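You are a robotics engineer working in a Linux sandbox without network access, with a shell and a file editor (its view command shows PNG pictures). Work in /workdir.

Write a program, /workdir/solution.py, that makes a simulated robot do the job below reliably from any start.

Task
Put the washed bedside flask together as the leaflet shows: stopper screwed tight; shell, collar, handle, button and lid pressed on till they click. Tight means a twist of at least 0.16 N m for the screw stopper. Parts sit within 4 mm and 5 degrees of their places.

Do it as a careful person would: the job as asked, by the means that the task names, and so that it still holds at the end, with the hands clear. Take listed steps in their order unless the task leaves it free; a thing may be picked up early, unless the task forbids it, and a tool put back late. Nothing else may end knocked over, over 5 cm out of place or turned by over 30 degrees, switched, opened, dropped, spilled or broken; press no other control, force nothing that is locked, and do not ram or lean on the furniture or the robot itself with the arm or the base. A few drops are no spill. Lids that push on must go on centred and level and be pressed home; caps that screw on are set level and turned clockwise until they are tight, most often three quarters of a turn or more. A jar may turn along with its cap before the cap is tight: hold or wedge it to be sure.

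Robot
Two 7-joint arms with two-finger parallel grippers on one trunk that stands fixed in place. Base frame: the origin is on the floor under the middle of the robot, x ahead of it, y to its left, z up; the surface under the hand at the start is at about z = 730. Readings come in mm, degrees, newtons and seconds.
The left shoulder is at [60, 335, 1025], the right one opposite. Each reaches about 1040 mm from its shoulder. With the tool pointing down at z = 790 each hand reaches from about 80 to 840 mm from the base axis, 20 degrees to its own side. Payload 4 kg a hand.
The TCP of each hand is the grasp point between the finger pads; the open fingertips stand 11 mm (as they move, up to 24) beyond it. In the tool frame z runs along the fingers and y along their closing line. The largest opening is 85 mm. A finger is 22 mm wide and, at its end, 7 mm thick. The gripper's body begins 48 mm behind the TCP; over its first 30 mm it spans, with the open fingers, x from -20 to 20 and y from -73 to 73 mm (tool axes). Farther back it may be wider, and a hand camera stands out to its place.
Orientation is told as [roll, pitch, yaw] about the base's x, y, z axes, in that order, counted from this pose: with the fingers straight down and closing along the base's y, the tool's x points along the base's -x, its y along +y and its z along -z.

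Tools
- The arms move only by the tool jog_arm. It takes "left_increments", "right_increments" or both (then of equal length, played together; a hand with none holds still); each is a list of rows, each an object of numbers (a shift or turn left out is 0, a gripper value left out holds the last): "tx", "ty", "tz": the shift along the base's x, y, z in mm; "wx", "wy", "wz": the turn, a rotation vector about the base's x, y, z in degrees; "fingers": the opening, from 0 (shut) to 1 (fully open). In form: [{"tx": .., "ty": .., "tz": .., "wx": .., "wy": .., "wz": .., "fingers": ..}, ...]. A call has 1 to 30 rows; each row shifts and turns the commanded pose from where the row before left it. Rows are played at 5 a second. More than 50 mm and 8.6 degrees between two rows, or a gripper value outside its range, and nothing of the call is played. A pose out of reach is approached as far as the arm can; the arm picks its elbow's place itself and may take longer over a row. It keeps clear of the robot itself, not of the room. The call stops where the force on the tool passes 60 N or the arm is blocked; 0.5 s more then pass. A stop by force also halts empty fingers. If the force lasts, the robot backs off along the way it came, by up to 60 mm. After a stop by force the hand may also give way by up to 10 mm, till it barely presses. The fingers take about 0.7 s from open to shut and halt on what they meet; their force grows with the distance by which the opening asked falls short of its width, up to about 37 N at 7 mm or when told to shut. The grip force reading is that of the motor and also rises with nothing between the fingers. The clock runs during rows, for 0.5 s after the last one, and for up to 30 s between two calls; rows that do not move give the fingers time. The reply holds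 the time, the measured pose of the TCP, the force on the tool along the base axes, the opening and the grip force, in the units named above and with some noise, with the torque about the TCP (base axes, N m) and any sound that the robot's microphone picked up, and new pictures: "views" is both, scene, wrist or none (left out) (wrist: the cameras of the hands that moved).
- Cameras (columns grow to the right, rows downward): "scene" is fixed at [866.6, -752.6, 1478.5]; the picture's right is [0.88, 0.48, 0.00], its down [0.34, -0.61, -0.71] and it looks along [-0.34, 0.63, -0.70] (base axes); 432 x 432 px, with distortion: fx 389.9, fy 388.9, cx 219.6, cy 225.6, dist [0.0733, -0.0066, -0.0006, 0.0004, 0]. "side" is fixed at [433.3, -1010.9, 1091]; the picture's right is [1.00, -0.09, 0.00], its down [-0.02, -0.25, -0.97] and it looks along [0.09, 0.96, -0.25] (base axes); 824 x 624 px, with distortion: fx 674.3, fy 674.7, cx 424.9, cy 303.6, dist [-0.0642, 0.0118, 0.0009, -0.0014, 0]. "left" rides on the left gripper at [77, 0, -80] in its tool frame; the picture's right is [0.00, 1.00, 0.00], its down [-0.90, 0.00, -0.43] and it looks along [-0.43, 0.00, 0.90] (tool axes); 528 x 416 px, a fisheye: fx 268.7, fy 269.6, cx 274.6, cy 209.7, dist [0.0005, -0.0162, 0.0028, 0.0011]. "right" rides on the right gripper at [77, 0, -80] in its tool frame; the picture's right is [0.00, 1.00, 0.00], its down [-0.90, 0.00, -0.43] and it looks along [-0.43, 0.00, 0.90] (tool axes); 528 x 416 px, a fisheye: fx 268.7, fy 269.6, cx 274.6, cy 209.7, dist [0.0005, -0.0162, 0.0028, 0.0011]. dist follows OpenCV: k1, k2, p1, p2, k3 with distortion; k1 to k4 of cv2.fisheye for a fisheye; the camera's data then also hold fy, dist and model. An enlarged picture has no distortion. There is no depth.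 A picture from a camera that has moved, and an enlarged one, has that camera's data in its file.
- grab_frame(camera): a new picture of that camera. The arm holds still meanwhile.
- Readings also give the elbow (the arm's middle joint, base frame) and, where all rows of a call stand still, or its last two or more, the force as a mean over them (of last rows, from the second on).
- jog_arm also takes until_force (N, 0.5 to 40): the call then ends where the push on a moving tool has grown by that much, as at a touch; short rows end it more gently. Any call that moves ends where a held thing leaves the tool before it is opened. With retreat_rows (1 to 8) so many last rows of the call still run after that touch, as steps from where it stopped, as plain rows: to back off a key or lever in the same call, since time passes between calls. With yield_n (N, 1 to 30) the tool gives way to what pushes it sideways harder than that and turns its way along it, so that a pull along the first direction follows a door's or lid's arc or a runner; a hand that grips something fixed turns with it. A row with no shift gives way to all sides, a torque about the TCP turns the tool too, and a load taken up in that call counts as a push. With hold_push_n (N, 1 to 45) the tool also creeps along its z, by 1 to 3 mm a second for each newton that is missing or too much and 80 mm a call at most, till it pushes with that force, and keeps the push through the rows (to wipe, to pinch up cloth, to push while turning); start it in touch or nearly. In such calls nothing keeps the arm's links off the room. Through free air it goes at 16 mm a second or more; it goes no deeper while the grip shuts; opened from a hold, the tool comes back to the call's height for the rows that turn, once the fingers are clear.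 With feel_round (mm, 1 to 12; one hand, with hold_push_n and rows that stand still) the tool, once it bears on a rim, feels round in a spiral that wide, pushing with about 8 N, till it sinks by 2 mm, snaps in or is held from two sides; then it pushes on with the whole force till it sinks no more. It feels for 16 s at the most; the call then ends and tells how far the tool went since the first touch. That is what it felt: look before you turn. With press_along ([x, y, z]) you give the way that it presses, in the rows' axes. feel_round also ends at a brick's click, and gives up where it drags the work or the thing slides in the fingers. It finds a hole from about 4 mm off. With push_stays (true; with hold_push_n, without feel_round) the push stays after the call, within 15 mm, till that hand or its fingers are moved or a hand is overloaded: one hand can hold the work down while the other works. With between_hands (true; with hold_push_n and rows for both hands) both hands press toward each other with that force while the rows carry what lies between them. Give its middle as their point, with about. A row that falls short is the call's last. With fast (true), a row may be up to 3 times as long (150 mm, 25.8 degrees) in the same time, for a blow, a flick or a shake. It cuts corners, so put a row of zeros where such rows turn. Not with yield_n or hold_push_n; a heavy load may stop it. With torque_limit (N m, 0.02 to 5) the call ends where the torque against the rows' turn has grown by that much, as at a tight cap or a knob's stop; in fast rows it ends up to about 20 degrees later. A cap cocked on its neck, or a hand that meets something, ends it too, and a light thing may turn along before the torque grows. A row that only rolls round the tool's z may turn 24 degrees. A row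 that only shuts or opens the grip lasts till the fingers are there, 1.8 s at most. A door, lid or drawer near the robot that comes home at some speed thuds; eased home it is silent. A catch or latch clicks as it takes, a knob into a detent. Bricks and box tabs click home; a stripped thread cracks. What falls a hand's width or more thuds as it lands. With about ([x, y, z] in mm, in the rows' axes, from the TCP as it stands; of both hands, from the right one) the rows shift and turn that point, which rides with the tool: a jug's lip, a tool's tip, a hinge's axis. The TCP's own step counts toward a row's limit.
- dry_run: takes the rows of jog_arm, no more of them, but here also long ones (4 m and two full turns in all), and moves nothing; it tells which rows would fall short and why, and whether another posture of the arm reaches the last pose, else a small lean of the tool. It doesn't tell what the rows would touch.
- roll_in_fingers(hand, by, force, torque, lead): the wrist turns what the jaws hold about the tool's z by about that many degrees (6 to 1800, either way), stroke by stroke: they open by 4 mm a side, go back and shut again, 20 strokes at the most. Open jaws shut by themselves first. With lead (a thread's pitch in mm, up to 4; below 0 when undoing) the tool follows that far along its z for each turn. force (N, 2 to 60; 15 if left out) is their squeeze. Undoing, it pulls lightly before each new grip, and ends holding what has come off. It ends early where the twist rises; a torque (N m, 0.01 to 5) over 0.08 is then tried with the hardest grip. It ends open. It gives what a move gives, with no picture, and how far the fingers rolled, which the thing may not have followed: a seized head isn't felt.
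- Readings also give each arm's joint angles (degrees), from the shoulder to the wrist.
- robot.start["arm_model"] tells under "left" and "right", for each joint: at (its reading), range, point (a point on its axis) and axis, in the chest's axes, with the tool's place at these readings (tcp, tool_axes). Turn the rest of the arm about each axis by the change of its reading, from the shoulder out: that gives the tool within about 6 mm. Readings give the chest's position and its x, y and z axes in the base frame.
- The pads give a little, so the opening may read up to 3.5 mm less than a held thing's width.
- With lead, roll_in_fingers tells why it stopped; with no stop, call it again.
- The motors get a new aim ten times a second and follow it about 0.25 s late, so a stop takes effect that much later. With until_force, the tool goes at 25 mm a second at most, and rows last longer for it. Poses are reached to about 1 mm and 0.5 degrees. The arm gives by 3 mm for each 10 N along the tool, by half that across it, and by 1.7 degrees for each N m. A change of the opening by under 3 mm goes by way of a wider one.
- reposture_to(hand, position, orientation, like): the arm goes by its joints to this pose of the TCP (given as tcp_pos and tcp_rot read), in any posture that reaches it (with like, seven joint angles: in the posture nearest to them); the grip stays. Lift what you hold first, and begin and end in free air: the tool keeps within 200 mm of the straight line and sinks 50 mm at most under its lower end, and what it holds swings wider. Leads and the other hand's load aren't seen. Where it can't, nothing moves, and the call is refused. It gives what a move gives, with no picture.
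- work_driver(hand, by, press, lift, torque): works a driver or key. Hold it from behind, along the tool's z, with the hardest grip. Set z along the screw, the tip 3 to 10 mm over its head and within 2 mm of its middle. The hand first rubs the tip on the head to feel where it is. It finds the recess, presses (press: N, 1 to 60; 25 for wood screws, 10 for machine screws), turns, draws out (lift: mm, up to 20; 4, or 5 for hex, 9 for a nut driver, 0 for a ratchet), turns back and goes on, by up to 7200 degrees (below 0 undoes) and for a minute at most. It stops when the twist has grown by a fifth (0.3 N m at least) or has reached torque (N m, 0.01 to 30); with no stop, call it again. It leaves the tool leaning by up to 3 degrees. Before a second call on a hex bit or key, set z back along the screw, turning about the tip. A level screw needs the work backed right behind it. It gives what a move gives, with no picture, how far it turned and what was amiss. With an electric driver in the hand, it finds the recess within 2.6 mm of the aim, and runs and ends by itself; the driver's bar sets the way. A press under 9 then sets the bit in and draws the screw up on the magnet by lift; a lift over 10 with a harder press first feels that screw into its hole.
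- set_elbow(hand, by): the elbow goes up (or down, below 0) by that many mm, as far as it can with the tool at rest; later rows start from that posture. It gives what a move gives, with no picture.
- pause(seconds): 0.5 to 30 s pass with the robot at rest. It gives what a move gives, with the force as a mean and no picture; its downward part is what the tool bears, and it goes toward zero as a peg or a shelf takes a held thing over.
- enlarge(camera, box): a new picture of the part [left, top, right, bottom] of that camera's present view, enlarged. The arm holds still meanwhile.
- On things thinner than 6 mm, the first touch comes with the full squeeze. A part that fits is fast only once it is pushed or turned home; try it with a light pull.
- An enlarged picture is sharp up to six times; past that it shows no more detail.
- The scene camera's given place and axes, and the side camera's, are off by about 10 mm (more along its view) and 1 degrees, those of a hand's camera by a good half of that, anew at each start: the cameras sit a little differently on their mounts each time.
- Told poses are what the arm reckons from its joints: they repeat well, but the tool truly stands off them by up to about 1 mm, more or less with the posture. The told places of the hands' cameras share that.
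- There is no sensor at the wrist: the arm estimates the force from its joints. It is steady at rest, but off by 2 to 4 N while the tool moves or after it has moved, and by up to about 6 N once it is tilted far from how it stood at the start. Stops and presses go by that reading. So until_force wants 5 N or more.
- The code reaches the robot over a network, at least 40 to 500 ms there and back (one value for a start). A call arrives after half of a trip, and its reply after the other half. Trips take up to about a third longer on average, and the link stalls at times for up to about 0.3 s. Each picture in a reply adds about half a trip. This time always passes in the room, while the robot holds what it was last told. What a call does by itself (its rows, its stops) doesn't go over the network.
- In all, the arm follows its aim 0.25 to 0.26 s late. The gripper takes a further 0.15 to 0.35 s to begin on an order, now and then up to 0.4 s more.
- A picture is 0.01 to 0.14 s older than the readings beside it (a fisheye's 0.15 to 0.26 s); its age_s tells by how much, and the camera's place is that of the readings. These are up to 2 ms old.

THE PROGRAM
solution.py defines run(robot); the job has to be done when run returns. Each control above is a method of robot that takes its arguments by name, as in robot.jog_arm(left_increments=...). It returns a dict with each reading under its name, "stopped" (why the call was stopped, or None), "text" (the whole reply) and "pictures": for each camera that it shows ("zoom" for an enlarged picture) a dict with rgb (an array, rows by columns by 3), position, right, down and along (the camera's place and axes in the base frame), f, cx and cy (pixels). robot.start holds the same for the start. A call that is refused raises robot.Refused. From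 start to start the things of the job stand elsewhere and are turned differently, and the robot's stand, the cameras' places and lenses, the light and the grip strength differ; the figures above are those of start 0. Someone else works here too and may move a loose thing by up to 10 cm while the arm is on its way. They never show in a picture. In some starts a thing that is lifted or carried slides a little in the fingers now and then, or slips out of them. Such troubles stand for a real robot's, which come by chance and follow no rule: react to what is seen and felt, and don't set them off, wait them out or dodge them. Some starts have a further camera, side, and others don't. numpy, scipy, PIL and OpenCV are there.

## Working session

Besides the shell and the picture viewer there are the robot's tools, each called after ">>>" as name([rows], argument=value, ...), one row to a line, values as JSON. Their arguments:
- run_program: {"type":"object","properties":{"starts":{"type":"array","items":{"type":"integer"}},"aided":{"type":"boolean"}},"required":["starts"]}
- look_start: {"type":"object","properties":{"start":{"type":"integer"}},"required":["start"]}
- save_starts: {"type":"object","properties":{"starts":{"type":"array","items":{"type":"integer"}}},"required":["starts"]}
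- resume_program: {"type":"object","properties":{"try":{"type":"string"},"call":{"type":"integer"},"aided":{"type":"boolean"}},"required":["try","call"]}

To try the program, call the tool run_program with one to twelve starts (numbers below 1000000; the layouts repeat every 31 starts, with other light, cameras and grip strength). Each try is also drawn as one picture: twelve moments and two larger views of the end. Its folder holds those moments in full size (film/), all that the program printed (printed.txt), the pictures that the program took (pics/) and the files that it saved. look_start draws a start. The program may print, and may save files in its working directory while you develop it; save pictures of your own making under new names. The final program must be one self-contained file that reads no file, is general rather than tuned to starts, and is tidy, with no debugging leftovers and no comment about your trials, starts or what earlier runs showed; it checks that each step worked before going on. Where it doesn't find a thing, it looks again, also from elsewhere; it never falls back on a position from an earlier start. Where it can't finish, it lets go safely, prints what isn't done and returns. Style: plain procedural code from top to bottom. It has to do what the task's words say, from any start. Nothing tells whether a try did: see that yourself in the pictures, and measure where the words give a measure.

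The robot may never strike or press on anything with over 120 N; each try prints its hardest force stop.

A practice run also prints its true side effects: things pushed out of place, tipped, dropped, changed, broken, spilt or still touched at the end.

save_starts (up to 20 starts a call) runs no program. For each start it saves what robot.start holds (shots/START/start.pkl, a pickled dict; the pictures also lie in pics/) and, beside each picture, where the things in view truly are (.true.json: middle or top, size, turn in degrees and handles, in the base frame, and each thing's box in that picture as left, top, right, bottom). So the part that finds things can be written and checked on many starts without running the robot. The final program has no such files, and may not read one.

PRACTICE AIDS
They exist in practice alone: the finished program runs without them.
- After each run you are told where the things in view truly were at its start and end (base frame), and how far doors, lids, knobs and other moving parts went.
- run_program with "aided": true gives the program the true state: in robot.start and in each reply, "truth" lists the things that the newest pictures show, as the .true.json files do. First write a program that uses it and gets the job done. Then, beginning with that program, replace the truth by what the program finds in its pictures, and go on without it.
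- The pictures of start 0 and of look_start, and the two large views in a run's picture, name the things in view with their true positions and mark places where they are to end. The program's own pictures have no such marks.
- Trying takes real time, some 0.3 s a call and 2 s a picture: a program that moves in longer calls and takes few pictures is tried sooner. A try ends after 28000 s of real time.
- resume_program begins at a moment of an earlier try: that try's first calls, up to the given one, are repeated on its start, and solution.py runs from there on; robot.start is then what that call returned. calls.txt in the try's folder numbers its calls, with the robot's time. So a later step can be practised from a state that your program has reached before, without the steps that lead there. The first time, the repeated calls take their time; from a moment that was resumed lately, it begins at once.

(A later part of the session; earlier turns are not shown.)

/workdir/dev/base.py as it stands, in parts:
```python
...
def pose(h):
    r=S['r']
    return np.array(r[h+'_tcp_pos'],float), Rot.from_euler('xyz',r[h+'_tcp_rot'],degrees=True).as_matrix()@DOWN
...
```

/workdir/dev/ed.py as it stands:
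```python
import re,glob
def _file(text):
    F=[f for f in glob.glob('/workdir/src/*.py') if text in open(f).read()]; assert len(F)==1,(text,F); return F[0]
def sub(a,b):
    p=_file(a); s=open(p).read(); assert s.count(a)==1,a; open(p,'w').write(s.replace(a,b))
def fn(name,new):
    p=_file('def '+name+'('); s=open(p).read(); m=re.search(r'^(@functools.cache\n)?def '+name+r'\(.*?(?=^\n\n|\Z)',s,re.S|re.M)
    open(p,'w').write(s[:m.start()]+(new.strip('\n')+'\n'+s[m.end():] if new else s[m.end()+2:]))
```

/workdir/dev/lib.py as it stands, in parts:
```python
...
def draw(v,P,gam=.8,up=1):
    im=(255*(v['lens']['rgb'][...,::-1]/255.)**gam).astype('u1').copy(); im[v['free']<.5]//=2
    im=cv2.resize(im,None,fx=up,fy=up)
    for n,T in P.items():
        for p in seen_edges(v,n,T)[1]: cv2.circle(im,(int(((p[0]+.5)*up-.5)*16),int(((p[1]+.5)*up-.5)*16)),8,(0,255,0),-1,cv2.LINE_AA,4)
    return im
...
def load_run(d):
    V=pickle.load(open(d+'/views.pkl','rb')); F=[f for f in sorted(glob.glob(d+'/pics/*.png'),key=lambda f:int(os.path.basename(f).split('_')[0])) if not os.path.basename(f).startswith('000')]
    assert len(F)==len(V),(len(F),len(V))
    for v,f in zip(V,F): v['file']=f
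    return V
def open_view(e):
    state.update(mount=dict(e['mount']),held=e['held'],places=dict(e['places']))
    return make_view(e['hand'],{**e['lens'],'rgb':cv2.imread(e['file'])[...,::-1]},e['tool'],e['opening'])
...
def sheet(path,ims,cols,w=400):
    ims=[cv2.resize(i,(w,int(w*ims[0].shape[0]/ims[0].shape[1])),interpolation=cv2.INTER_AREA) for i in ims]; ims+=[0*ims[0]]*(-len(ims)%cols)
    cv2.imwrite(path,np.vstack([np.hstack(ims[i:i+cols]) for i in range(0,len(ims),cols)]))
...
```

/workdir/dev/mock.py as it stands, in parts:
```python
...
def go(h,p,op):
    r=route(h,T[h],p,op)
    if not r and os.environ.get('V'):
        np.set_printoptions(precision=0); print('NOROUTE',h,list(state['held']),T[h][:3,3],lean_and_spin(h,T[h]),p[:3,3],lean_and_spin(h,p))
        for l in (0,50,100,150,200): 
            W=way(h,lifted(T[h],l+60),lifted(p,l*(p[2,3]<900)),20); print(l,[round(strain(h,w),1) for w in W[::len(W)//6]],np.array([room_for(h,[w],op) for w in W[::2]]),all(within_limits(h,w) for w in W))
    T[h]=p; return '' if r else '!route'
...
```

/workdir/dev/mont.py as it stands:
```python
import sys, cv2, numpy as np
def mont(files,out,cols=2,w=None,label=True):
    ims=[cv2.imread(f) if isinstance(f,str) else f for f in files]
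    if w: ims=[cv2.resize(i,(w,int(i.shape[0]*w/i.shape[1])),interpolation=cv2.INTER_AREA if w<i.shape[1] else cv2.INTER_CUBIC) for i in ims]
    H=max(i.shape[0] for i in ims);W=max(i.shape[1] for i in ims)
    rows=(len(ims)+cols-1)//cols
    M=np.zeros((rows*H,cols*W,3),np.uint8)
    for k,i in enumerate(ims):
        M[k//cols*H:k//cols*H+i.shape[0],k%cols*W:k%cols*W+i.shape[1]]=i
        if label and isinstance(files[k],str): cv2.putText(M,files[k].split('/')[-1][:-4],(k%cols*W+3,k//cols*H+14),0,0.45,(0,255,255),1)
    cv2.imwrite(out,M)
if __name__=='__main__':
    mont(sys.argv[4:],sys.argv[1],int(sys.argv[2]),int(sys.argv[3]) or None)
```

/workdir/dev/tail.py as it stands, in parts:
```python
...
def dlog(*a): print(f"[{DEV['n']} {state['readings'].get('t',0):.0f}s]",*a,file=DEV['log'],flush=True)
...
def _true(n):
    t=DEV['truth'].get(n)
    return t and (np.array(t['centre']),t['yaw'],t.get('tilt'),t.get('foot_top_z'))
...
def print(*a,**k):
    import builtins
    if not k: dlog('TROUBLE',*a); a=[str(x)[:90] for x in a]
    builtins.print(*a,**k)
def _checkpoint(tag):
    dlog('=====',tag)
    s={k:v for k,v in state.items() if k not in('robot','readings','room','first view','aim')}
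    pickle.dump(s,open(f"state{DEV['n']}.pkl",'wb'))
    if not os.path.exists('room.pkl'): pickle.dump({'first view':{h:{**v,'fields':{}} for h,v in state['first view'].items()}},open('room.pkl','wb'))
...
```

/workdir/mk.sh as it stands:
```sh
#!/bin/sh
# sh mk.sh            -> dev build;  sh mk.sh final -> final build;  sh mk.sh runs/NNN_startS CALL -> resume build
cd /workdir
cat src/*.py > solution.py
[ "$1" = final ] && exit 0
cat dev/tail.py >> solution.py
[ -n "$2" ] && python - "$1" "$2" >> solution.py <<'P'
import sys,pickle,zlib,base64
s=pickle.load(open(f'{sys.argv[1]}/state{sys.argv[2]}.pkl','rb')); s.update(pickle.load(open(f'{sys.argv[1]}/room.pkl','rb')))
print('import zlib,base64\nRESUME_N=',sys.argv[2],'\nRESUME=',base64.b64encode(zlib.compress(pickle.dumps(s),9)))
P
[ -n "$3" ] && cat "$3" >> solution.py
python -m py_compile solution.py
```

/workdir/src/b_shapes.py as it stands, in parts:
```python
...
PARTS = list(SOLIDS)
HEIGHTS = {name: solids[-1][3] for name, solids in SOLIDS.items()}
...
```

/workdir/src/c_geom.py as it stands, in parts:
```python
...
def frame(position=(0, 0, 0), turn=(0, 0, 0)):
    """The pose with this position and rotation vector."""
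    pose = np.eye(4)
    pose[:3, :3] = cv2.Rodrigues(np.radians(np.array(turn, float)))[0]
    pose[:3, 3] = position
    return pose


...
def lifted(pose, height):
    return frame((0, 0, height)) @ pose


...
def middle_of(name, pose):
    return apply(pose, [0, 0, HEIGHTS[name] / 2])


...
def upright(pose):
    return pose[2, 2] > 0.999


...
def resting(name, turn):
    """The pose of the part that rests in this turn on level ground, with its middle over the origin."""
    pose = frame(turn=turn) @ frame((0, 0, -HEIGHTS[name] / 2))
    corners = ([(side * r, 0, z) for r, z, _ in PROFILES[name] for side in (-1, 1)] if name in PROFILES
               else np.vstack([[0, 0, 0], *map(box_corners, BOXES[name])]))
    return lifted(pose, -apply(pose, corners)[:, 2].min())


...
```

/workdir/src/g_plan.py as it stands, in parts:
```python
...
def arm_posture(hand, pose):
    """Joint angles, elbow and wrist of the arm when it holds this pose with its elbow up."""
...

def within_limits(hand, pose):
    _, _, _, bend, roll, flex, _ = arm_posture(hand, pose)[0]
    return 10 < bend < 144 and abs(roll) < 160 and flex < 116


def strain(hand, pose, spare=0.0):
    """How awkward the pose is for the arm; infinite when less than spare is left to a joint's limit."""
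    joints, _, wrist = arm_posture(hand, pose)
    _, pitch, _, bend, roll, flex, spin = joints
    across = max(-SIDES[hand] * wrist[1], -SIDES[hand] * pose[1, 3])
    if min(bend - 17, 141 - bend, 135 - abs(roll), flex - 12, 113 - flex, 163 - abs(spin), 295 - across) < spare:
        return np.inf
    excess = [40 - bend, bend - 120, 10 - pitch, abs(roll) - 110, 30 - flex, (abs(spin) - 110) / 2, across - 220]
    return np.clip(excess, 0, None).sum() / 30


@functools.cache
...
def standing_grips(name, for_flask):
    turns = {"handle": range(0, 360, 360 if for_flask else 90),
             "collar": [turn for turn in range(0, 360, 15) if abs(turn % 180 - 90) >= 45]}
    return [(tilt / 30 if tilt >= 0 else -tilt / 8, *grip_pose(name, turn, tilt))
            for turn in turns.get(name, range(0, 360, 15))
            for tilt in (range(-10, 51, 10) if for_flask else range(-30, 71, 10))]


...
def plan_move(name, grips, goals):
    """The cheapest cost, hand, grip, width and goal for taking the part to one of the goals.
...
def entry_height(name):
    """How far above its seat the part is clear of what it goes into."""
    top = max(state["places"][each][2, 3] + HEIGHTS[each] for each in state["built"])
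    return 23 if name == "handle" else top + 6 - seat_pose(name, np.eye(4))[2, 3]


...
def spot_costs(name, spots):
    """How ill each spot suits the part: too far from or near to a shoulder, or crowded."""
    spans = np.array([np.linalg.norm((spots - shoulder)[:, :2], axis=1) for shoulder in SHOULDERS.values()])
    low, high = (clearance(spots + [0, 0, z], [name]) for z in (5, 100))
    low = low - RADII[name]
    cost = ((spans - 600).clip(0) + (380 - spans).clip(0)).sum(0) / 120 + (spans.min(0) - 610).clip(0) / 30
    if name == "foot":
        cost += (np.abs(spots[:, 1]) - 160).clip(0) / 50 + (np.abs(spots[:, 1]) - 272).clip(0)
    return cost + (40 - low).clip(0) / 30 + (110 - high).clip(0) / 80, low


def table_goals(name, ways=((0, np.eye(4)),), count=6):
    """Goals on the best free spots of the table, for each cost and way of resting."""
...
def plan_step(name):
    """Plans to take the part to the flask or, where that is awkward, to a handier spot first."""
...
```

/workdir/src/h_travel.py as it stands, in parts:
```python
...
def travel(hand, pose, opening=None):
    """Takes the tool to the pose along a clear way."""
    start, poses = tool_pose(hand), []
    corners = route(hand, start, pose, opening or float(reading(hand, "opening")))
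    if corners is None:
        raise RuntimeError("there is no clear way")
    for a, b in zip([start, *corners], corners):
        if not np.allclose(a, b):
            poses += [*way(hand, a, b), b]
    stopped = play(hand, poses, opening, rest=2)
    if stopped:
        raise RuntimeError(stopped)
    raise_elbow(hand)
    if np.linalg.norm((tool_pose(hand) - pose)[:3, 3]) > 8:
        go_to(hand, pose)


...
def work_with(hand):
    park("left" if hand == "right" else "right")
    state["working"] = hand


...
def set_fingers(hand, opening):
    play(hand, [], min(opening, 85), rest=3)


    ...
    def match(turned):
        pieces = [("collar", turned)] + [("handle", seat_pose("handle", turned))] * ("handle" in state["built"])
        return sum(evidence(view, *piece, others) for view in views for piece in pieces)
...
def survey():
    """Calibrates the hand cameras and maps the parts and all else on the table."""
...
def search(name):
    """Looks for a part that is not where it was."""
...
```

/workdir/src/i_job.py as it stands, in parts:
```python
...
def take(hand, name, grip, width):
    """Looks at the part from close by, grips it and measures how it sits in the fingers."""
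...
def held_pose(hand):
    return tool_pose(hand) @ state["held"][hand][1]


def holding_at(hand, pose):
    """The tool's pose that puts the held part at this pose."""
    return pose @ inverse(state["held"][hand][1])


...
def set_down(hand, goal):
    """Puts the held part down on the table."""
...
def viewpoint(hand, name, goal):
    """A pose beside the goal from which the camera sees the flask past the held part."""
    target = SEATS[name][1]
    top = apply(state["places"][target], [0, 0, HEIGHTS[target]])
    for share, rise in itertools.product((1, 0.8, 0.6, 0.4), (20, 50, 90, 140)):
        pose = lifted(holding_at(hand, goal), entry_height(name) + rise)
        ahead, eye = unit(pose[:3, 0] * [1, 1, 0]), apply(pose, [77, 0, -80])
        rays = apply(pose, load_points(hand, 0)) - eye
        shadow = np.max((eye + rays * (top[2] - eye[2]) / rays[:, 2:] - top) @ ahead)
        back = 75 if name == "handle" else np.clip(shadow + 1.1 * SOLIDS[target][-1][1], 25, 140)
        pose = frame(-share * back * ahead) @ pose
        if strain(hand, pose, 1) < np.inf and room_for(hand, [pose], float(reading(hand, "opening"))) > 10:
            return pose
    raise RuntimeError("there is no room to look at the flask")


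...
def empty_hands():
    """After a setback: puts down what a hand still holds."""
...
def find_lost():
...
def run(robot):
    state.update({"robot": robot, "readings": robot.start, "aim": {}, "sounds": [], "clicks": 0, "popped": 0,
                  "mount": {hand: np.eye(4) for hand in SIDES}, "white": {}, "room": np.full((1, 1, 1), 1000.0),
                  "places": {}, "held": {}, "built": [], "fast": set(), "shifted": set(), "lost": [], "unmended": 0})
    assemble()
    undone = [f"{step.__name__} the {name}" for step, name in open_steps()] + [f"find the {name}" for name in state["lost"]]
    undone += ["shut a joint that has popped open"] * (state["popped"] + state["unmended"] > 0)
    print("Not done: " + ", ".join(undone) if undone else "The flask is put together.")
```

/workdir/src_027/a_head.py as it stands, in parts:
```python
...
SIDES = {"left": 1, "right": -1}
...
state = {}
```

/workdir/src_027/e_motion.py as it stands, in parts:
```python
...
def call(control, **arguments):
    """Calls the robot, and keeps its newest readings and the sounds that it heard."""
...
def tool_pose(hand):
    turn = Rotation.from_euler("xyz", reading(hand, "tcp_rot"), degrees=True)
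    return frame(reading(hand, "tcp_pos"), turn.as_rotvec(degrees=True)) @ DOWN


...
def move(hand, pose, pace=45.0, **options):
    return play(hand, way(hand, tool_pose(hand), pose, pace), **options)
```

```bash
cd /workdir && cat > dev/twist.py <<'E'
import sys,re
for d in sys.argv[1:]:
    groups=[[]]
    for l in open(d+'/dev.txt'):
        m=re.search(r'pause Tz (\S+) (\S+)',l)
        if m: groups[-1].append((float(m[1])-float(m[2]))/2)
        elif 'torque_limit' in l and groups[-1]: groups.append([])
    print(d[5:],' | '.join(' '.join(f'{abs(v-sum(g[-3:])/3):.2f}'[1:] for v in g[2:-3]) for g in groups if g), 'heard', ','.join(re.findall(r'heard: (\w+)',open(d+'/dev.txt').read())))
E
python dev/twist.py runs/028_start*
```

```text
028_start11  heard snap,snap,snap
028_start14 .05 .43 .38 .27 .40 heard snap,snap,snap,snap,snap
028_start16 .08 .14 .32 .28 .47 .20 .07 .33 | .01 .15 .08 .05 .18 .46 .42 .35 .13 heard snap,snap,snap,snap,snap
028_start18 .05 .01 .02 .03 .05 .04 .07 .05 .04 .01 .01 .03 .00 .01 .01 .01 | .02 .33 .12 .11 .46 .52 .49 .46 heard snap,snap,snap,snap,snap
028_start19 .01 .21 .14 .65 .76 .76 .52 heard snap,snap,snap,snap,snap
028_start21 .10 .53 .51 .69 .60 heard snap,snap,snap,snap,snap
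028_start22 .09 .22 .31 .64 .45 .46 .42 heard snap,snap,snap,snap,snap
028_start23 .09 .20 .22 .43 .15 .12 .32 | .05 .42 .30 .20 .21 | .13 .19 .38 .50 .47 .54 .56 .43 .32 heard snap,snap,snap,snap,snap
```

```bash
cd /workdir && export OPENBLAS_NUM_THREADS=1 && python - <<'E'
exec(open('dev/lib.py').read())
R=[]
for f in glob.glob('runs/02[5-9]_start*/dev.txt'):
    for l in open(f):
        m=re.match(r'\[(\d+) \d+s\] +\w\w\w (l|r) \d+ (\{.*?\})? \[(.*?)\] \[(.*?)\].* J \[(.*?)\]',l)
        if m:
            h={'l':'left','r':'right'}[m[2]]; state['readings']={h+'_tcp_pos':eval(m[4]),h+'_tcp_rot':eval(m[5])}; T=tool_pose(h); j,el,w=arm_posture(h,T)
            R.append((int(f.split('start')[1].split('/')[0]),int(f[5:8]),w[0],SIDES[h]*w[1],w[2],j[1],*map(float,m[6].split()[1:3])))
R=np.array(R); np.set_printoptions(precision=0)
seen=set()
for r in R[np.argsort(R[:,2])]:
    k=(r[0],r[1],round(r[2]/40))
    if k not in seen and len(seen)<8: seen.add(k); print(r)
print('pitch'); seen=set()
for r in R[np.argsort(R[:,5])]:
    k=(r[0],r[1])
    if k not in seen and len(seen)<6: seen.add(k); print(r)
E
grep -h "fall short" -r runs/00*/printed.txt runs/01*/printed.txt 2>/dev/null | cut -c1-250 | sort | uniq | head -5
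```

```text
[  11.   28.   -4.   45. 1087.   30.  -67.  -91.]
[  11.   27.   51.   -2. 1234.   13.   13.  -16.]
[  11.   27.   87. -133.  996.   53.   53.  -10.]
[  11.   27.  129. -110. 1015.   49.   50.  -12.]
[  11.   27.  141.  509. 1442.  -17.  -19.   22.]
[  11.   27.  209.  439. 1442.  -18.  -26.   32.]
[   5.   25.  219.   35. 1317.    7.    6.   25.]
[  10.   27.  229. -111. 1116.   40.   41.   25.]
pitch
[  11.   27.  210.  437. 1442.  -18.  -25.   31.]
[   5.   25.  219.   35. 1317.    7.    6.   25.]
[  20.   25.  422.  400. 1348.    9.   10.   -9.]
[  11.   28.  335.   76. 1388.    9.    9.   -7.]
[  21.   28.  420.  187. 1386.   11.   12.  -18.]
[  22.   28.  423.  183. 1378.   12.   13.  -21.]
{'stopped': None, 'text': 'right hand would fall short: row 1, 2, 3 (row 1: joint 4 at its end (1 is at the shoulder); short by 170.0 mm and 0.0 degrees; another posture of the arm reaches the last pose)', 'right hand would fall short': 'row 1, 2, 3 
```

View /workdir/start0/pics/000_side.png

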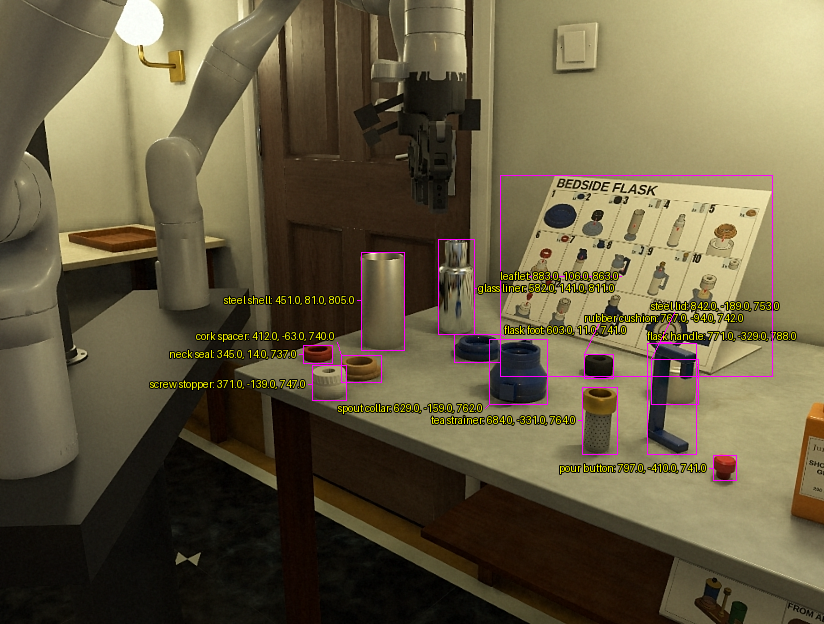

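```bash
cd /workdir && export OPENBLAS_NUM_THREADS=1 && python - <<'E'
exec(open('dev/ed.py').read())
fn('within_limits','''def within_limits(hand, pose):
    (_, _, _, bend, roll, flex, _), _, wrist = arm_posture(hand, pose)
    return 10 < bend < 144 and abs(roll) < 160 and flex < 116 and wrist[0] > 130
''')
fn('strain','''def strain(hand, pose, spare=0.0):
    """How awkward the pose is for the arm; infinite when less than spare is left to one of its limits."""
    (_, pitch, _, bend, roll, flex, spin), _, wrist = arm_posture(hand, pose)
    across = max(-SIDES[hand] * wrist[1], -SIDES[hand] * pose[1, 3])
    if min(bend - 17, 141 - bend, 135 - abs(roll), flex - 12, 113 - flex, 163 - abs(spin), 295 - across, wrist[0] - 160) < spare:
        return np.inf
    excess = [40 - bend, bend - 120, 10 - pitch, abs(roll) - 110, 30 - flex, (abs(spin) - 110) / 2, across - 220,
              (240 - wrist[0]) / 2]
    excess += [150 - np.linalg.norm(wrist - place) for place in state["shunned"][hand]]
    return np.clip(excess, 0, None).sum() / 30
''')
fn('go_to','''def out_of_reach(hand, pose, reason):
    """Notes a pose that later plans should shun, and gives the error to raise."""
    state["shunned"][hand].append(arm_posture(hand, pose)[2])
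    return RuntimeError(reason)


def go_to(hand, pose, pace=20.0):
    """Moves the tool straight to the pose, and checks that it got there."""
    for _ in range(2):
        stopped = move(hand, pose, pace, rest=2)
        if stopped:
            raise RuntimeError(stopped)
        if np.linalg.norm((tool_pose(hand) - pose)[:3, 3]) < 1.8:
            return
    raise out_of_reach(hand, pose, "the arm does not reach its aim")
''')
sub('raise RuntimeError("there is no clear way")','raise out_of_reach(hand, pose, "there is no clear way")')
sub('"lost": [], "unmended": 0})','"lost": [], "unmended": 0,\n                  "shunned": {hand: [] for hand in SIDES}})')
sub('''        cost += (np.abs(spots[:, 1]) - 160).clip(0) / 50 + (np.abs(spots[:, 1]) - 272).clip(0)
''','''        ahead, aside = spots[:, 0], np.abs(spots[:, 1])
        cost += (400 - ahead).clip(0) / 60 + (aside - 160).clip(0) / 50 + (aside - 272).clip(0)
''')
E
echo "state['shunned']={h:[] for h in SIDES}" >> dev/lib.py
(python dev/mock.py 2 11 $(seq 0 2 30) > v/qa.txt 2>&1 & python dev/mock.py 0 $(seq 1 2 30) > v/qb.txt 2>&1; wait); cat v/qa.txt v/qb.txt | sort -n | grep -E "^11 |FAIL|!|Error|,[5-9]\.|,[1-9][0-9]\." | cut -c1-190
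```

```text
11 13s stay1.3/0.2 foo>T:r0,0.2 sea:r20,3.7 [r90,0.0] [r90,0.0] [r90,0.1]
11 14s stay1.3/0.2 foo>T:r0,0.2 sea:r20,3.7 [l-90,0.0] [l-90,0.0] [l-90,0.0]
16 11s stay2.6/1.3 foo>T:r0,1.3 col:r30,5.2 [l-85,0.0] han:r-10,2.7 [l0,0.7] but:l40,3.2 [l0,0.8]
20 10s stay3.8/4.9 col:l0,5.6 [r95,1.4] han>T:r20,1.2 [r105,1.5] lid:r30,3.3 [r105,1.5]
26 10s stay1.3/0.5 foo>T:r0,0.5 col:r30,4.0!view [l-95,0.0] [l-85,0.0] [l-85,0.0]
```

```bash
cd /workdir && export OPENBLAS_NUM_THREADS=1 && python - <<'E'
exec(open('dev/ed.py').read())
sub('''    for share, rise in itertools.product((1, 0.8, 0.6, 0.4), (20, 50, 90, 140)):
        pose = lifted(holding_at(hand, goal), entry_height(name) + rise)
''','''    for share, yaw, rise in itertools.product((1, 0.75, 0.5), (0, 30, -30, 60, -60), (20, 50, 90, 140)):
        pose = lifted(holding_at(hand, goal @ frame(turn=(0, 0, yaw))), entry_height(name) + rise)
''')
E
cat > dev/f10.py <<'E'

def assemble():
    survey()
    rng=np.random.default_rng(int(state['places']['foot'][0,3])+SEED)
    for name in rng.permutation(WHICH)[:COUNT].tolist():
        tilt=float(rng.choice([70,95] if HEIGHTS[name]>60 else [85,120])); _checkpoint('drop '+name)
        try:
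            ways=[(rng.random(),resting(name,(0,tilt,0))@frame(turn=(0,0,r))) for r in range(0,360,90)]
            cost,hand,grip,width,goal=plan_move(name,standing_grips(name,False),[(c,lifted(g,45),30) for c,g,_ in table_goals(name,ways,2)])
            if cost==np.inf: print(name,'cannot drop'); continue
            work_with(hand); take(hand,name,grip,width); travel(hand,goal@grip)
            state['places'][name]=held_pose(hand); del state['held'][hand]; set_fingers(hand,85); move(hand,lifted(tool_pose(hand),60)); call('pause',seconds=4); state['lost'].append(name)
        except RuntimeError as e: print(name,'drop trouble',e); continue
        story=[]
        for attempt in range(6):
            try:
                empty_hands(); find_lost(); p=state['places'][name]; t=_true(name)
                story.append(f"{np.degrees(np.arccos(p[2,2])):.0f}/{t and t[2]}")
                if upright(p): story.append('OK'); break
                _checkpoint('raise '+name)
                cost,hand,grip,width,goal=plan_step(name)
                if cost==np.inf: story.append('noplan'); break
                work_with(hand); take(hand,name,grip,width); set_down(hand,goal)
            except RuntimeError as e:
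                dlog('TROUBLE',name,e); story.append(str(e)[-22:])
                if 'nowhere' in str(e): state['lost'].clear(); break
        print(name,tilt,*story)
E
cat > v/f.py <<'E'

SEED=0; WHICH=PARTS; COUNT=7
E
cat dev/f10.py >> v/f.py; sh mk.sh "" "" v/f.py; python dev/mock.py 2 11 0 2 4 6 8 10 12 14 16 18 20 22 24 26 | tail -1
```

```text
26 13s stay1.3/0.5 foo>T:r0,0.5 col:r30,4.0 [l-95,0.0] [l-85,0.0] [l-85,0.0]
```

>>> run_program(starts=[3,7,13,19,24,27], aided=true)

```text
start 3: the program ran to its end; ended at 738 s after 255 calls; force stops 0; side effects: none; picture: runs/029_start3/film.png
truly, at the start (base frame, mm): flask foot middle [387.0, 52.0, 741.0], turned -85.0 degrees; rubber cushion middle [288.0, 59.0, 742.0], turned 80.0 degrees; glass liner middle [515.0, 297.0, 811.0], turned 74.0 degrees; cork spacer middle [306.0, 170.0, 740.0], turned -133.0 degrees; neck seal middle [294.0, 287.0, 737.0], turned -132.0 degrees; tea strainer middle [285.0, -31.0, 764.0], turned 175.0 degrees; steel shell middle [524.0, 101.0, 805.0], turned -26.0 degrees; spout collar middle [464.0, -85.0, 762.0], turned 70.0 degrees; flask handle middle [396.0, -240.0, 788.0], turned -105.0 degrees; screw stopper middle [337.0, -149.0, 747.0], turned 84.0 degrees; pour button middle [486.0, 198.0, 741.0], turned 156.0 degrees; steel lid middle [257.0, -124.0, 753.0], turned 21.0 degrees; shampoo bottle middle [440.0, -405.0, 794.0], turned -85.0 degrees; leaflet middle [717.0, 81.0, 863.0], turned -88.0 degrees; shower gel bottle middle [310.0, -400.0, 794.0], turned -87.0 degrees
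truly, at the end (base frame, mm): flask foot middle [387.0, 52.0, 741.0], turned -85.0 degrees; rubber cushion middle [288.0, 59.0, 742.0], turned 80.0 degrees; glass liner middle [515.0, 297.0, 811.0], turned 74.0 degrees; cork spacer middle [329.0, 227.0, 740.0], turned 174.0 degrees; neck seal middle [294.0, 287.0, 737.0], turned -132.0 degrees; tea strainer middle [285.0, -31.0, 764.0], turned 175.0 degrees; steel shell middle [593.0, -14.0, 766.0], turned 176.0 degrees; spout collar middle [487.0, -138.0, 762.0], turned 115.0 degrees; flask handle middle [396.0, -240.0, 788.0], turned -105.0 degrees; screw stopper middle [421.0, 2.0, 753.0], turned 54.0 degrees; pour button middle [405.0, 108.0, 741.0], turned -38.0 degrees; steel lid middle [314.0, -144.0, 753.0], turned 160.0 degrees; leaflet middle [717.0, 81.0, 863.0], turned -88.0 degrees
truly, parts that move: room light switch rocker turns from -7 (shut) to 7 (open) degrees: 7 at the start, 7 to 7 on the way, 7 at the end
button 85.0 180/180 noplan
shell drop trouble stopped in row 28 (left hand): the held thing left the tool; the commanded pose is now the
collar 70.0 0/0 OK
stopper 85.0 0/162 OK
lid 85.0 90/90 0/0 OK
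cushion cannot drop
spacer 85.0 0/0 OK
Not done: fit the foot, fit the cushion, fit the shell, fit the liner, fit the spacer, fit

start 7: the program ran to its end; ended at 813 s after 297 calls; force stops 0; side effects: none; picture: runs/029_start7/film.png
truly, at the start (base frame, mm): flask foot middle [325.0, -157.0, 741.0], turned -137.0 degrees; rubber cushion middle [387.0, 168.0, 742.0], turned 54.0 degrees; glass liner middle [338.0, 14.0, 811.0], turned -37.0 degrees; cork spacer middle [452.0, 43.0, 740.0], turned -54.0 degrees; neck seal middle [307.0, 126.0, 737.0], turned 22.0 degrees; tea strainer middle [481.0, -305.0, 764.0], turned 31.0 degrees; steel shell middle [614.0, 112.0, 805.0], turned -126.0 degrees; spout collar middle [362.0, -294.0, 762.0], turned 43.0 degrees; flask handle middle [453.0, -412.0, 788.0], turned -36.0 degrees; screw stopper middle [492.0, -117.0, 747.0], turned -165.0 degrees; pour button middle [550.0, -47.0, 741.0], turned -146.0 degrees; steel lid middle [383.0, -441.0, 753.0], turned 2.0 degrees; leaflet middle [738.0, -197.0, 863.0], turned -96.0 degrees; shampoo bottle middle [490.0, -555.0, 794.0], turned -85.0 degrees; shower gel bottle middle [360.0, -550.0, 794.0], turned -87.0 degrees
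truly, at the end (base frame, mm): flask foot middle [368.0, -215.0, 741.0], turned -109.0 degrees; rubber cushion middle [387.0, 168.0, 742.0], turned 54.0 degrees; glass liner middle [338.0, 14.0, 811.0], turned -37.0 degrees; cork spacer middle [452.0, 43.0, 740.0], turned -54.0 degrees; neck seal middle [434.0, -132.0, 737.0], turned -25.0 degrees; tea strainer middle [578.0, 56.0, 747.0], turned -115.0 degrees; steel shell middle [443.0, -51.0, 805.0], turned -34.0 degrees; spout collar middle [593.0, -22.0, 765.0], turned 36.0 degrees; flask handle middle [478.0, 129.0, 788.0], turned -150.0 degrees; screw stopper middle [494.0, -118.0, 747.0], turned -164.0 degrees; pour button middle [535.0, 74.0, 741.0], turned -8.0 degrees; steel lid middle [383.0, -441.0, 753.0], turned 2.0 degrees; shampoo bottle middle [490.0, -555.0, 794.0], turned -85.0 degrees; shower gel bottle middle [360.0, -550.0, 794.0], turned -87.0 degrees; leaflet middle [738.0, -197.0, 863.0], turned -96.0 degrees; conditioner bottle middle [365.0, -640.0, 794.0], turned -96.0 degrees
foot 85.0 0/0 OK
handle 70.0 90/90 0/0 OK
button 85.0 180/180 noplan
strainer drop trouble stopped in row 12 (right hand): the held thing left the tool; the commanded pose is now th
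seal 85.0 180/180 noplan
collar 95.0 180/180 106/106 noplan
shell 70.0 90/90 0/0 OK
Not done: fit the foot, fit the cushion, fit the shell, fit the liner, fit the spacer, fit

start 13: the program ran to its end; ended at 530 s after 210 calls; force stops 0; side effects: none; picture: runs/029_start13/film.png
truly, at the start (base frame, mm): flask foot middle [557.0, 42.0, 741.0], turned 123.0 degrees; rubber cushion middle [555.0, -160.0, 742.0], turned -79.0 degrees; glass liner middle [609.0, 215.0, 811.0], turned 81.0 degrees; cork spacer middle [398.0, 186.0, 740.0], turned -148.0 degrees; neck seal middle [315.0, 128.0, 737.0], turned 42.0 degrees; tea strainer middle [430.0, 83.0, 764.0], turned -5.0 degrees; steel shell middle [503.0, 264.0, 805.0], turned -47.0 degrees; spout collar middle [647.0, -70.0, 762.0], turned 91.0 degrees; flask handle middle [710.0, -160.0, 788.0], turned 49.0 degrees; screw stopper middle [730.0, -2.0, 747.0], turned -30.0 degrees; pour button middle [689.0, 91.0, 741.0], turned 12.0 degrees; steel lid middle [854.0, -230.0, 753.0], turned -168.0 degrees; leaflet middle [819.0, 308.0, 863.0], turned -52.0 degrees; room light switch rocker middle [838.0, 485.0, 1243.0], turned to 7.0 degrees (shut -7.0, open 7.0)
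truly, at the end (base frame, mm): flask foot middle [557.0, 41.0, 741.0], turned 123.0 degrees; rubber cushion middle [555.0, -160.0, 742.0], turned -79.0 degrees; glass liner middle [512.0, -89.0, 811.0], turned -121.0 degrees; cork spacer middle [461.0, 1.0, 740.0], turned 129.0 degrees; neck seal middle [315.0, 128.0, 737.0], turned 42.0 degrees; tea strainer middle [392.0, 23.0, 764.0], turned -5.0 degrees; steel shell middle [418.0, 145.0, 805.0], turned 105.0 degrees; spout collar middle [647.0, -69.0, 762.0], turned 91.0 degrees; flask handle middle [554.0, 196.0, 755.0], turned -2.0 degrees; screw stopper middle [560.0, 104.0, 747.0], turned 141.0 degrees; pour button middle [689.0, 91.0, 741.0], turned 12.0 degrees; steel lid middle [854.0, -230.0, 753.0], turned -168.0 degrees; leaflet middle [819.0, 308.0, 863.0], turned -52.0 degrees
truly, parts that move: room light switch rocker turns from -7 (shut) to 7 (open) degrees: 7 at the start, 7 to 7 on the way, 7 at the end; door lever turns from 0 (shut) to 40 (open) degrees: -0 at the start, -0 to -0 on the way, -0 at the end
spacer 85.0 0/0 OK
strainer drop trouble it is not where it was
shell 95.0 91/90 0/180 OK
liner 95.0 90/90 0/0 OK
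lid cannot drop
stopper 120.0 0/0 OK
handle 70.0 87/90 noplan
Not done: fit the foot, fit the cushion, fit the shell, fit the liner, fit the spacer, fit

start 19: the program ran to its end; ended at 711 s after 259 calls; force stops 0; side effects: none; picture: runs/029_start19/film.png
truly, at the start (base frame, mm): flask foot middle [470.0, -9.0, 741.0], turned -94.0 degrees; rubber cushion middle [459.0, 249.0, 742.0], turned -129.0 degrees; glass liner middle [609.0, 53.0, 811.0], turned -146.0 degrees; cork spacer middle [316.0, 41.0, 740.0], turned -16.0 degrees; neck seal middle [324.0, 243.0, 737.0], turned -63.0 degrees; tea strainer middle [404.0, 168.0, 764.0], turned -20.0 degrees; steel shell middle [564.0, 184.0, 805.0], turned -42.0 degrees; spout collar middle [585.0, -158.0, 762.0], turned -177.0 degrees; flask handle middle [470.0, -313.0, 788.0], turned -159.0 degrees; screw stopper middle [465.0, -187.0, 747.0], turned 111.0 degrees; pour button middle [301.0, 172.0, 741.0], turned -20.0 degrees; steel lid middle [382.0, -173.0, 753.0], turned 171.0 degrees; shampoo bottle middle [490.0, -455.0, 794.0], turned -85.0 degrees; shower gel bottle middle [360.0, -450.0, 794.0], turned -87.0 degrees; leaflet middle [789.0, 28.0, 863.0], turned -83.0 degrees; conditioner bottle middle [365.0, -540.0, 794.0], turned -96.0 degrees
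truly, at the end (base frame, mm): flask foot middle [470.0, -9.0, 741.0], turned -94.0 degrees; rubber cushion middle [459.0, 249.0, 742.0], turned -129.0 degrees; glass liner middle [609.0, 53.0, 811.0], turned -146.0 degrees; cork spacer middle [316.0, 41.0, 740.0], turned -16.0 degrees; neck seal middle [418.0, -99.0, 737.0], turned 107.0 degrees; tea strainer middle [359.0, 104.0, 764.0], turned -22.0 degrees; steel shell middle [477.0, 111.0, 805.0], turned -70.0 degrees; spout collar middle [577.0, -93.0, 764.0], turned -134.0 degrees; flask handle middle [470.0, -313.0, 788.0], turned -159.0 degrees; screw stopper middle [374.0, 1.0, 747.0], turned 131.0 degrees; pour button middle [301.0, 172.0, 741.0], turned -20.0 degrees; steel lid middle [382.0, -173.0, 753.0], turned 171.0 degrees; shampoo bottle middle [490.0, -455.0, 794.0], turned -85.0 degrees; shower gel bottle middle [360.0, -450.0, 794.0], turned -87.0 degrees; conditioner bottle middle [365.0, -540.0, 794.0], turned -96.0 degrees; drip dish middle [585.0, -515.0, 739.0], turned -88.0 degrees
truly, parts that move: room light switch rocker turns from -7 (shut) to 7 (open) degrees: 7 at the start, 7 to 7 on the way, 7 at the end
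cushion cannot drop
button cannot drop
strainer drop trouble it is not where it was
stopper 85.0 0/180 OK
collar 95.0 180/180 106/106 noplan
shell 70.0 90/90 0/180 OK
seal 85.0 180/180 noplan
Not done: fit the foot, fit the cushion, fit the shell, fit the liner, fit the spacer, fit

start 24: the program ran to its end; ended at 810 s after 301 calls; force stops 0; side effects: none; picture: runs/029_start24/film.png
truly, at the start (base frame, mm): flask foot middle [296.0, 62.0, 741.0], turned 166.0 degrees; rubber cushion middle [343.0, -217.0, 742.0], turned 125.0 degrees; glass liner middle [416.0, 94.0, 811.0], turned -37.0 degrees; cork spacer middle [468.0, 226.0, 740.0], turned -94.0 degrees; neck seal middle [388.0, 296.0, 737.0], turned -108.0 degrees; tea strainer middle [393.0, -323.0, 764.0], turned 139.0 degrees; steel shell middle [525.0, 82.0, 805.0], turned 174.0 degrees; spout collar middle [496.0, -77.0, 762.0], turned -66.0 degrees; flask handle middle [310.0, -92.0, 788.0], turned 69.0 degrees; screw stopper middle [436.0, -190.0, 747.0], turned -160.0 degrees; pour button middle [362.0, -43.0, 741.0], turned -129.0 degrees; steel lid middle [527.0, -203.0, 753.0], turned -123.0 degrees; leaflet middle [744.0, 65.0, 863.0], turned -91.0 degrees; shampoo bottle middle [490.0, -455.0, 794.0], turned -85.0 degrees; shower gel bottle middle [360.0, -450.0, 794.0], turned -87.0 degrees
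truly, at the end (base frame, mm): flask foot middle [296.0, 62.0, 741.0], turned 166.0 degrees; rubber cushion middle [394.0, -84.0, 742.0], turned 122.0 degrees; glass liner middle [389.0, 145.0, 812.0], turned 88.0 degrees; cork spacer middle [469.0, 226.0, 740.0], turned -95.0 degrees; neck seal middle [388.0, 296.0, 737.0], turned -108.0 degrees; tea strainer middle [351.0, -197.0, 764.0], turned 101.0 degrees; steel shell middle [513.0, 61.0, 805.0], turned -80.0 degrees; spout collar middle [560.0, -84.0, 765.0], turned -41.0 degrees; flask handle middle [310.0, -92.0, 788.0], turned 69.0 degrees; screw stopper middle [430.0, -201.0, 747.0], turned -168.0 degrees; pour button middle [362.0, -43.0, 741.0], turned -129.0 degrees; steel lid middle [409.0, 28.0, 753.0], turned 106.0 degrees; leaflet middle [744.0, 65.0, 863.0], turned -91.0 degrees; shampoo bottle middle [490.0, -455.0, 794.0], turned -85.0 degrees; shower gel bottle middle [360.0, -450.0, 794.0], turned -87.0 degrees; conditioner bottle middle [365.0, -540.0, 794.0], turned -96.0 degrees
cushion 85.0 0/0 OK
liner 70.0 89/90 0/0 OK
lid 120.0 90/90 0/0 OK
stopper cannot drop
collar 95.0 180/180 106/106 noplan
strainer 70.0 85/85 0/0 OK
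shell 70.0 91/90 0/0 OK
Not done: fit the foot, fit the cushion, fit the shell, fit the liner, fit the spacer, fit

start 27: the program ran to its end; ended at 904 s after 340 calls; force stops 0; side effects: none; picture: runs/029_start27/film.png
truly, at the start (base frame, mm): flask foot middle [380.0, 50.0, 741.0], turned -136.0 degrees; rubber cushion middle [448.0, 165.0, 742.0], turned 84.0 degrees; glass liner middle [597.0, 31.0, 811.0], turned -125.0 degrees; cork spacer middle [690.0, 78.0, 740.0], turned 134.0 degrees; neck seal middle [312.0, 134.0, 737.0], turned 70.0 degrees; tea strainer middle [508.0, -3.0, 764.0], turned 103.0 degrees; steel shell middle [589.0, 207.0, 805.0], turned 44.0 degrees; spout collar middle [919.0, -55.0, 762.0], turned 129.0 degrees; flask handle middle [738.0, -10.0, 788.0], turned -114.0 degrees; screw stopper middle [696.0, -71.0, 747.0], turned -16.0 degrees; pour button middle [742.0, -181.0, 741.0], turned 140.0 degrees; steel lid middle [804.0, -212.0, 753.0], turned 47.0 degrees; leaflet middle [810.0, 285.0, 863.0], turned -48.0 degrees
truly, at the end (base frame, mm): flask foot middle [412.0, 79.0, 741.0], turned -6.0 degrees; rubber cushion middle [448.0, 165.0, 742.0], turned 84.0 degrees; glass liner middle [597.0, 31.0, 811.0], turned -125.0 degrees; cork spacer middle [629.0, -67.0, 740.0], turned 58.0 degrees; neck seal middle [312.0, 134.0, 737.0], turned 70.0 degrees; tea strainer middle [542.0, -15.0, 747.0], turned 63.0 degrees; steel shell middle [488.0, 85.0, 805.0], turned 78.0 degrees; spout collar middle [571.0, 200.0, 764.0], turned -179.0 degrees; flask handle middle [374.0, 175.0, 739.0], turned -175.0 degrees; screw stopper middle [731.0, -131.0, 753.0], turned -173.0 degrees; pour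 button middle [742.0, -181.0, 741.0], turned 140.0 degrees; steel lid middle [804.0, -212.0, 753.0], turned 47.0 degrees; door lever middle [609.0, 766.0, 1021.0], turned to -0.0 degrees (shut 0.0, open 40.0); room light switch rocker middle [838.0, 485.0, 1243.0], turned to 7.0 degrees (shut -7.0, open 7.0)
truly, parts that move: room light switch rocker turns from -7 (shut) to 7 (open) degrees: 7 at the start, 7 to 7 on the way, 7 at the end; door lever turns from 0 (shut) to 40 (open) degrees: -0 at the start, -0 to -0 on the way, -0 at the end
shell 70.0 90/90 0/0 OK
collar 95.0 180/174 fingers did not get it 180/174 105/106 noplan
stopper 85.0 90/90 noplan
spacer 85.0 0/0 OK
button cannot drop
handle 95.0 89/90 noplan
foot 120.0 0/0 OK
Not done: fit the foot, fit the cushion, fit the shell, fit the liner, fit the spacer, fit
```

```bash
cd /workdir && export OPENBLAS_NUM_THREADS=1; python - <<'E'
exec(open('dev/lib.py').read())
ims=[]
for d,n,k in (('029_start19','stopper',0),('029_start19','stopper',1),('029_start19','seal',0),('029_start7','button',0),('029_start19','shell',0),('029_start19','shell',2),('029_start13','shell',1),('029_start24','collar',4)):
    e=[e for e in load_run('runs/'+d) if e['name']==n and 'inspect' in e.get('by',[]) and e['truth'].get(n) and np.linalg.norm(middle_of(n,e['pose'])[:2]-e['truth'][n]['centre'][:2])<30][k]
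    ims.append(draw(open_view(e),{}))
sheet('v/a.png',ims,4,400)
E
```

```text
(no output)
```

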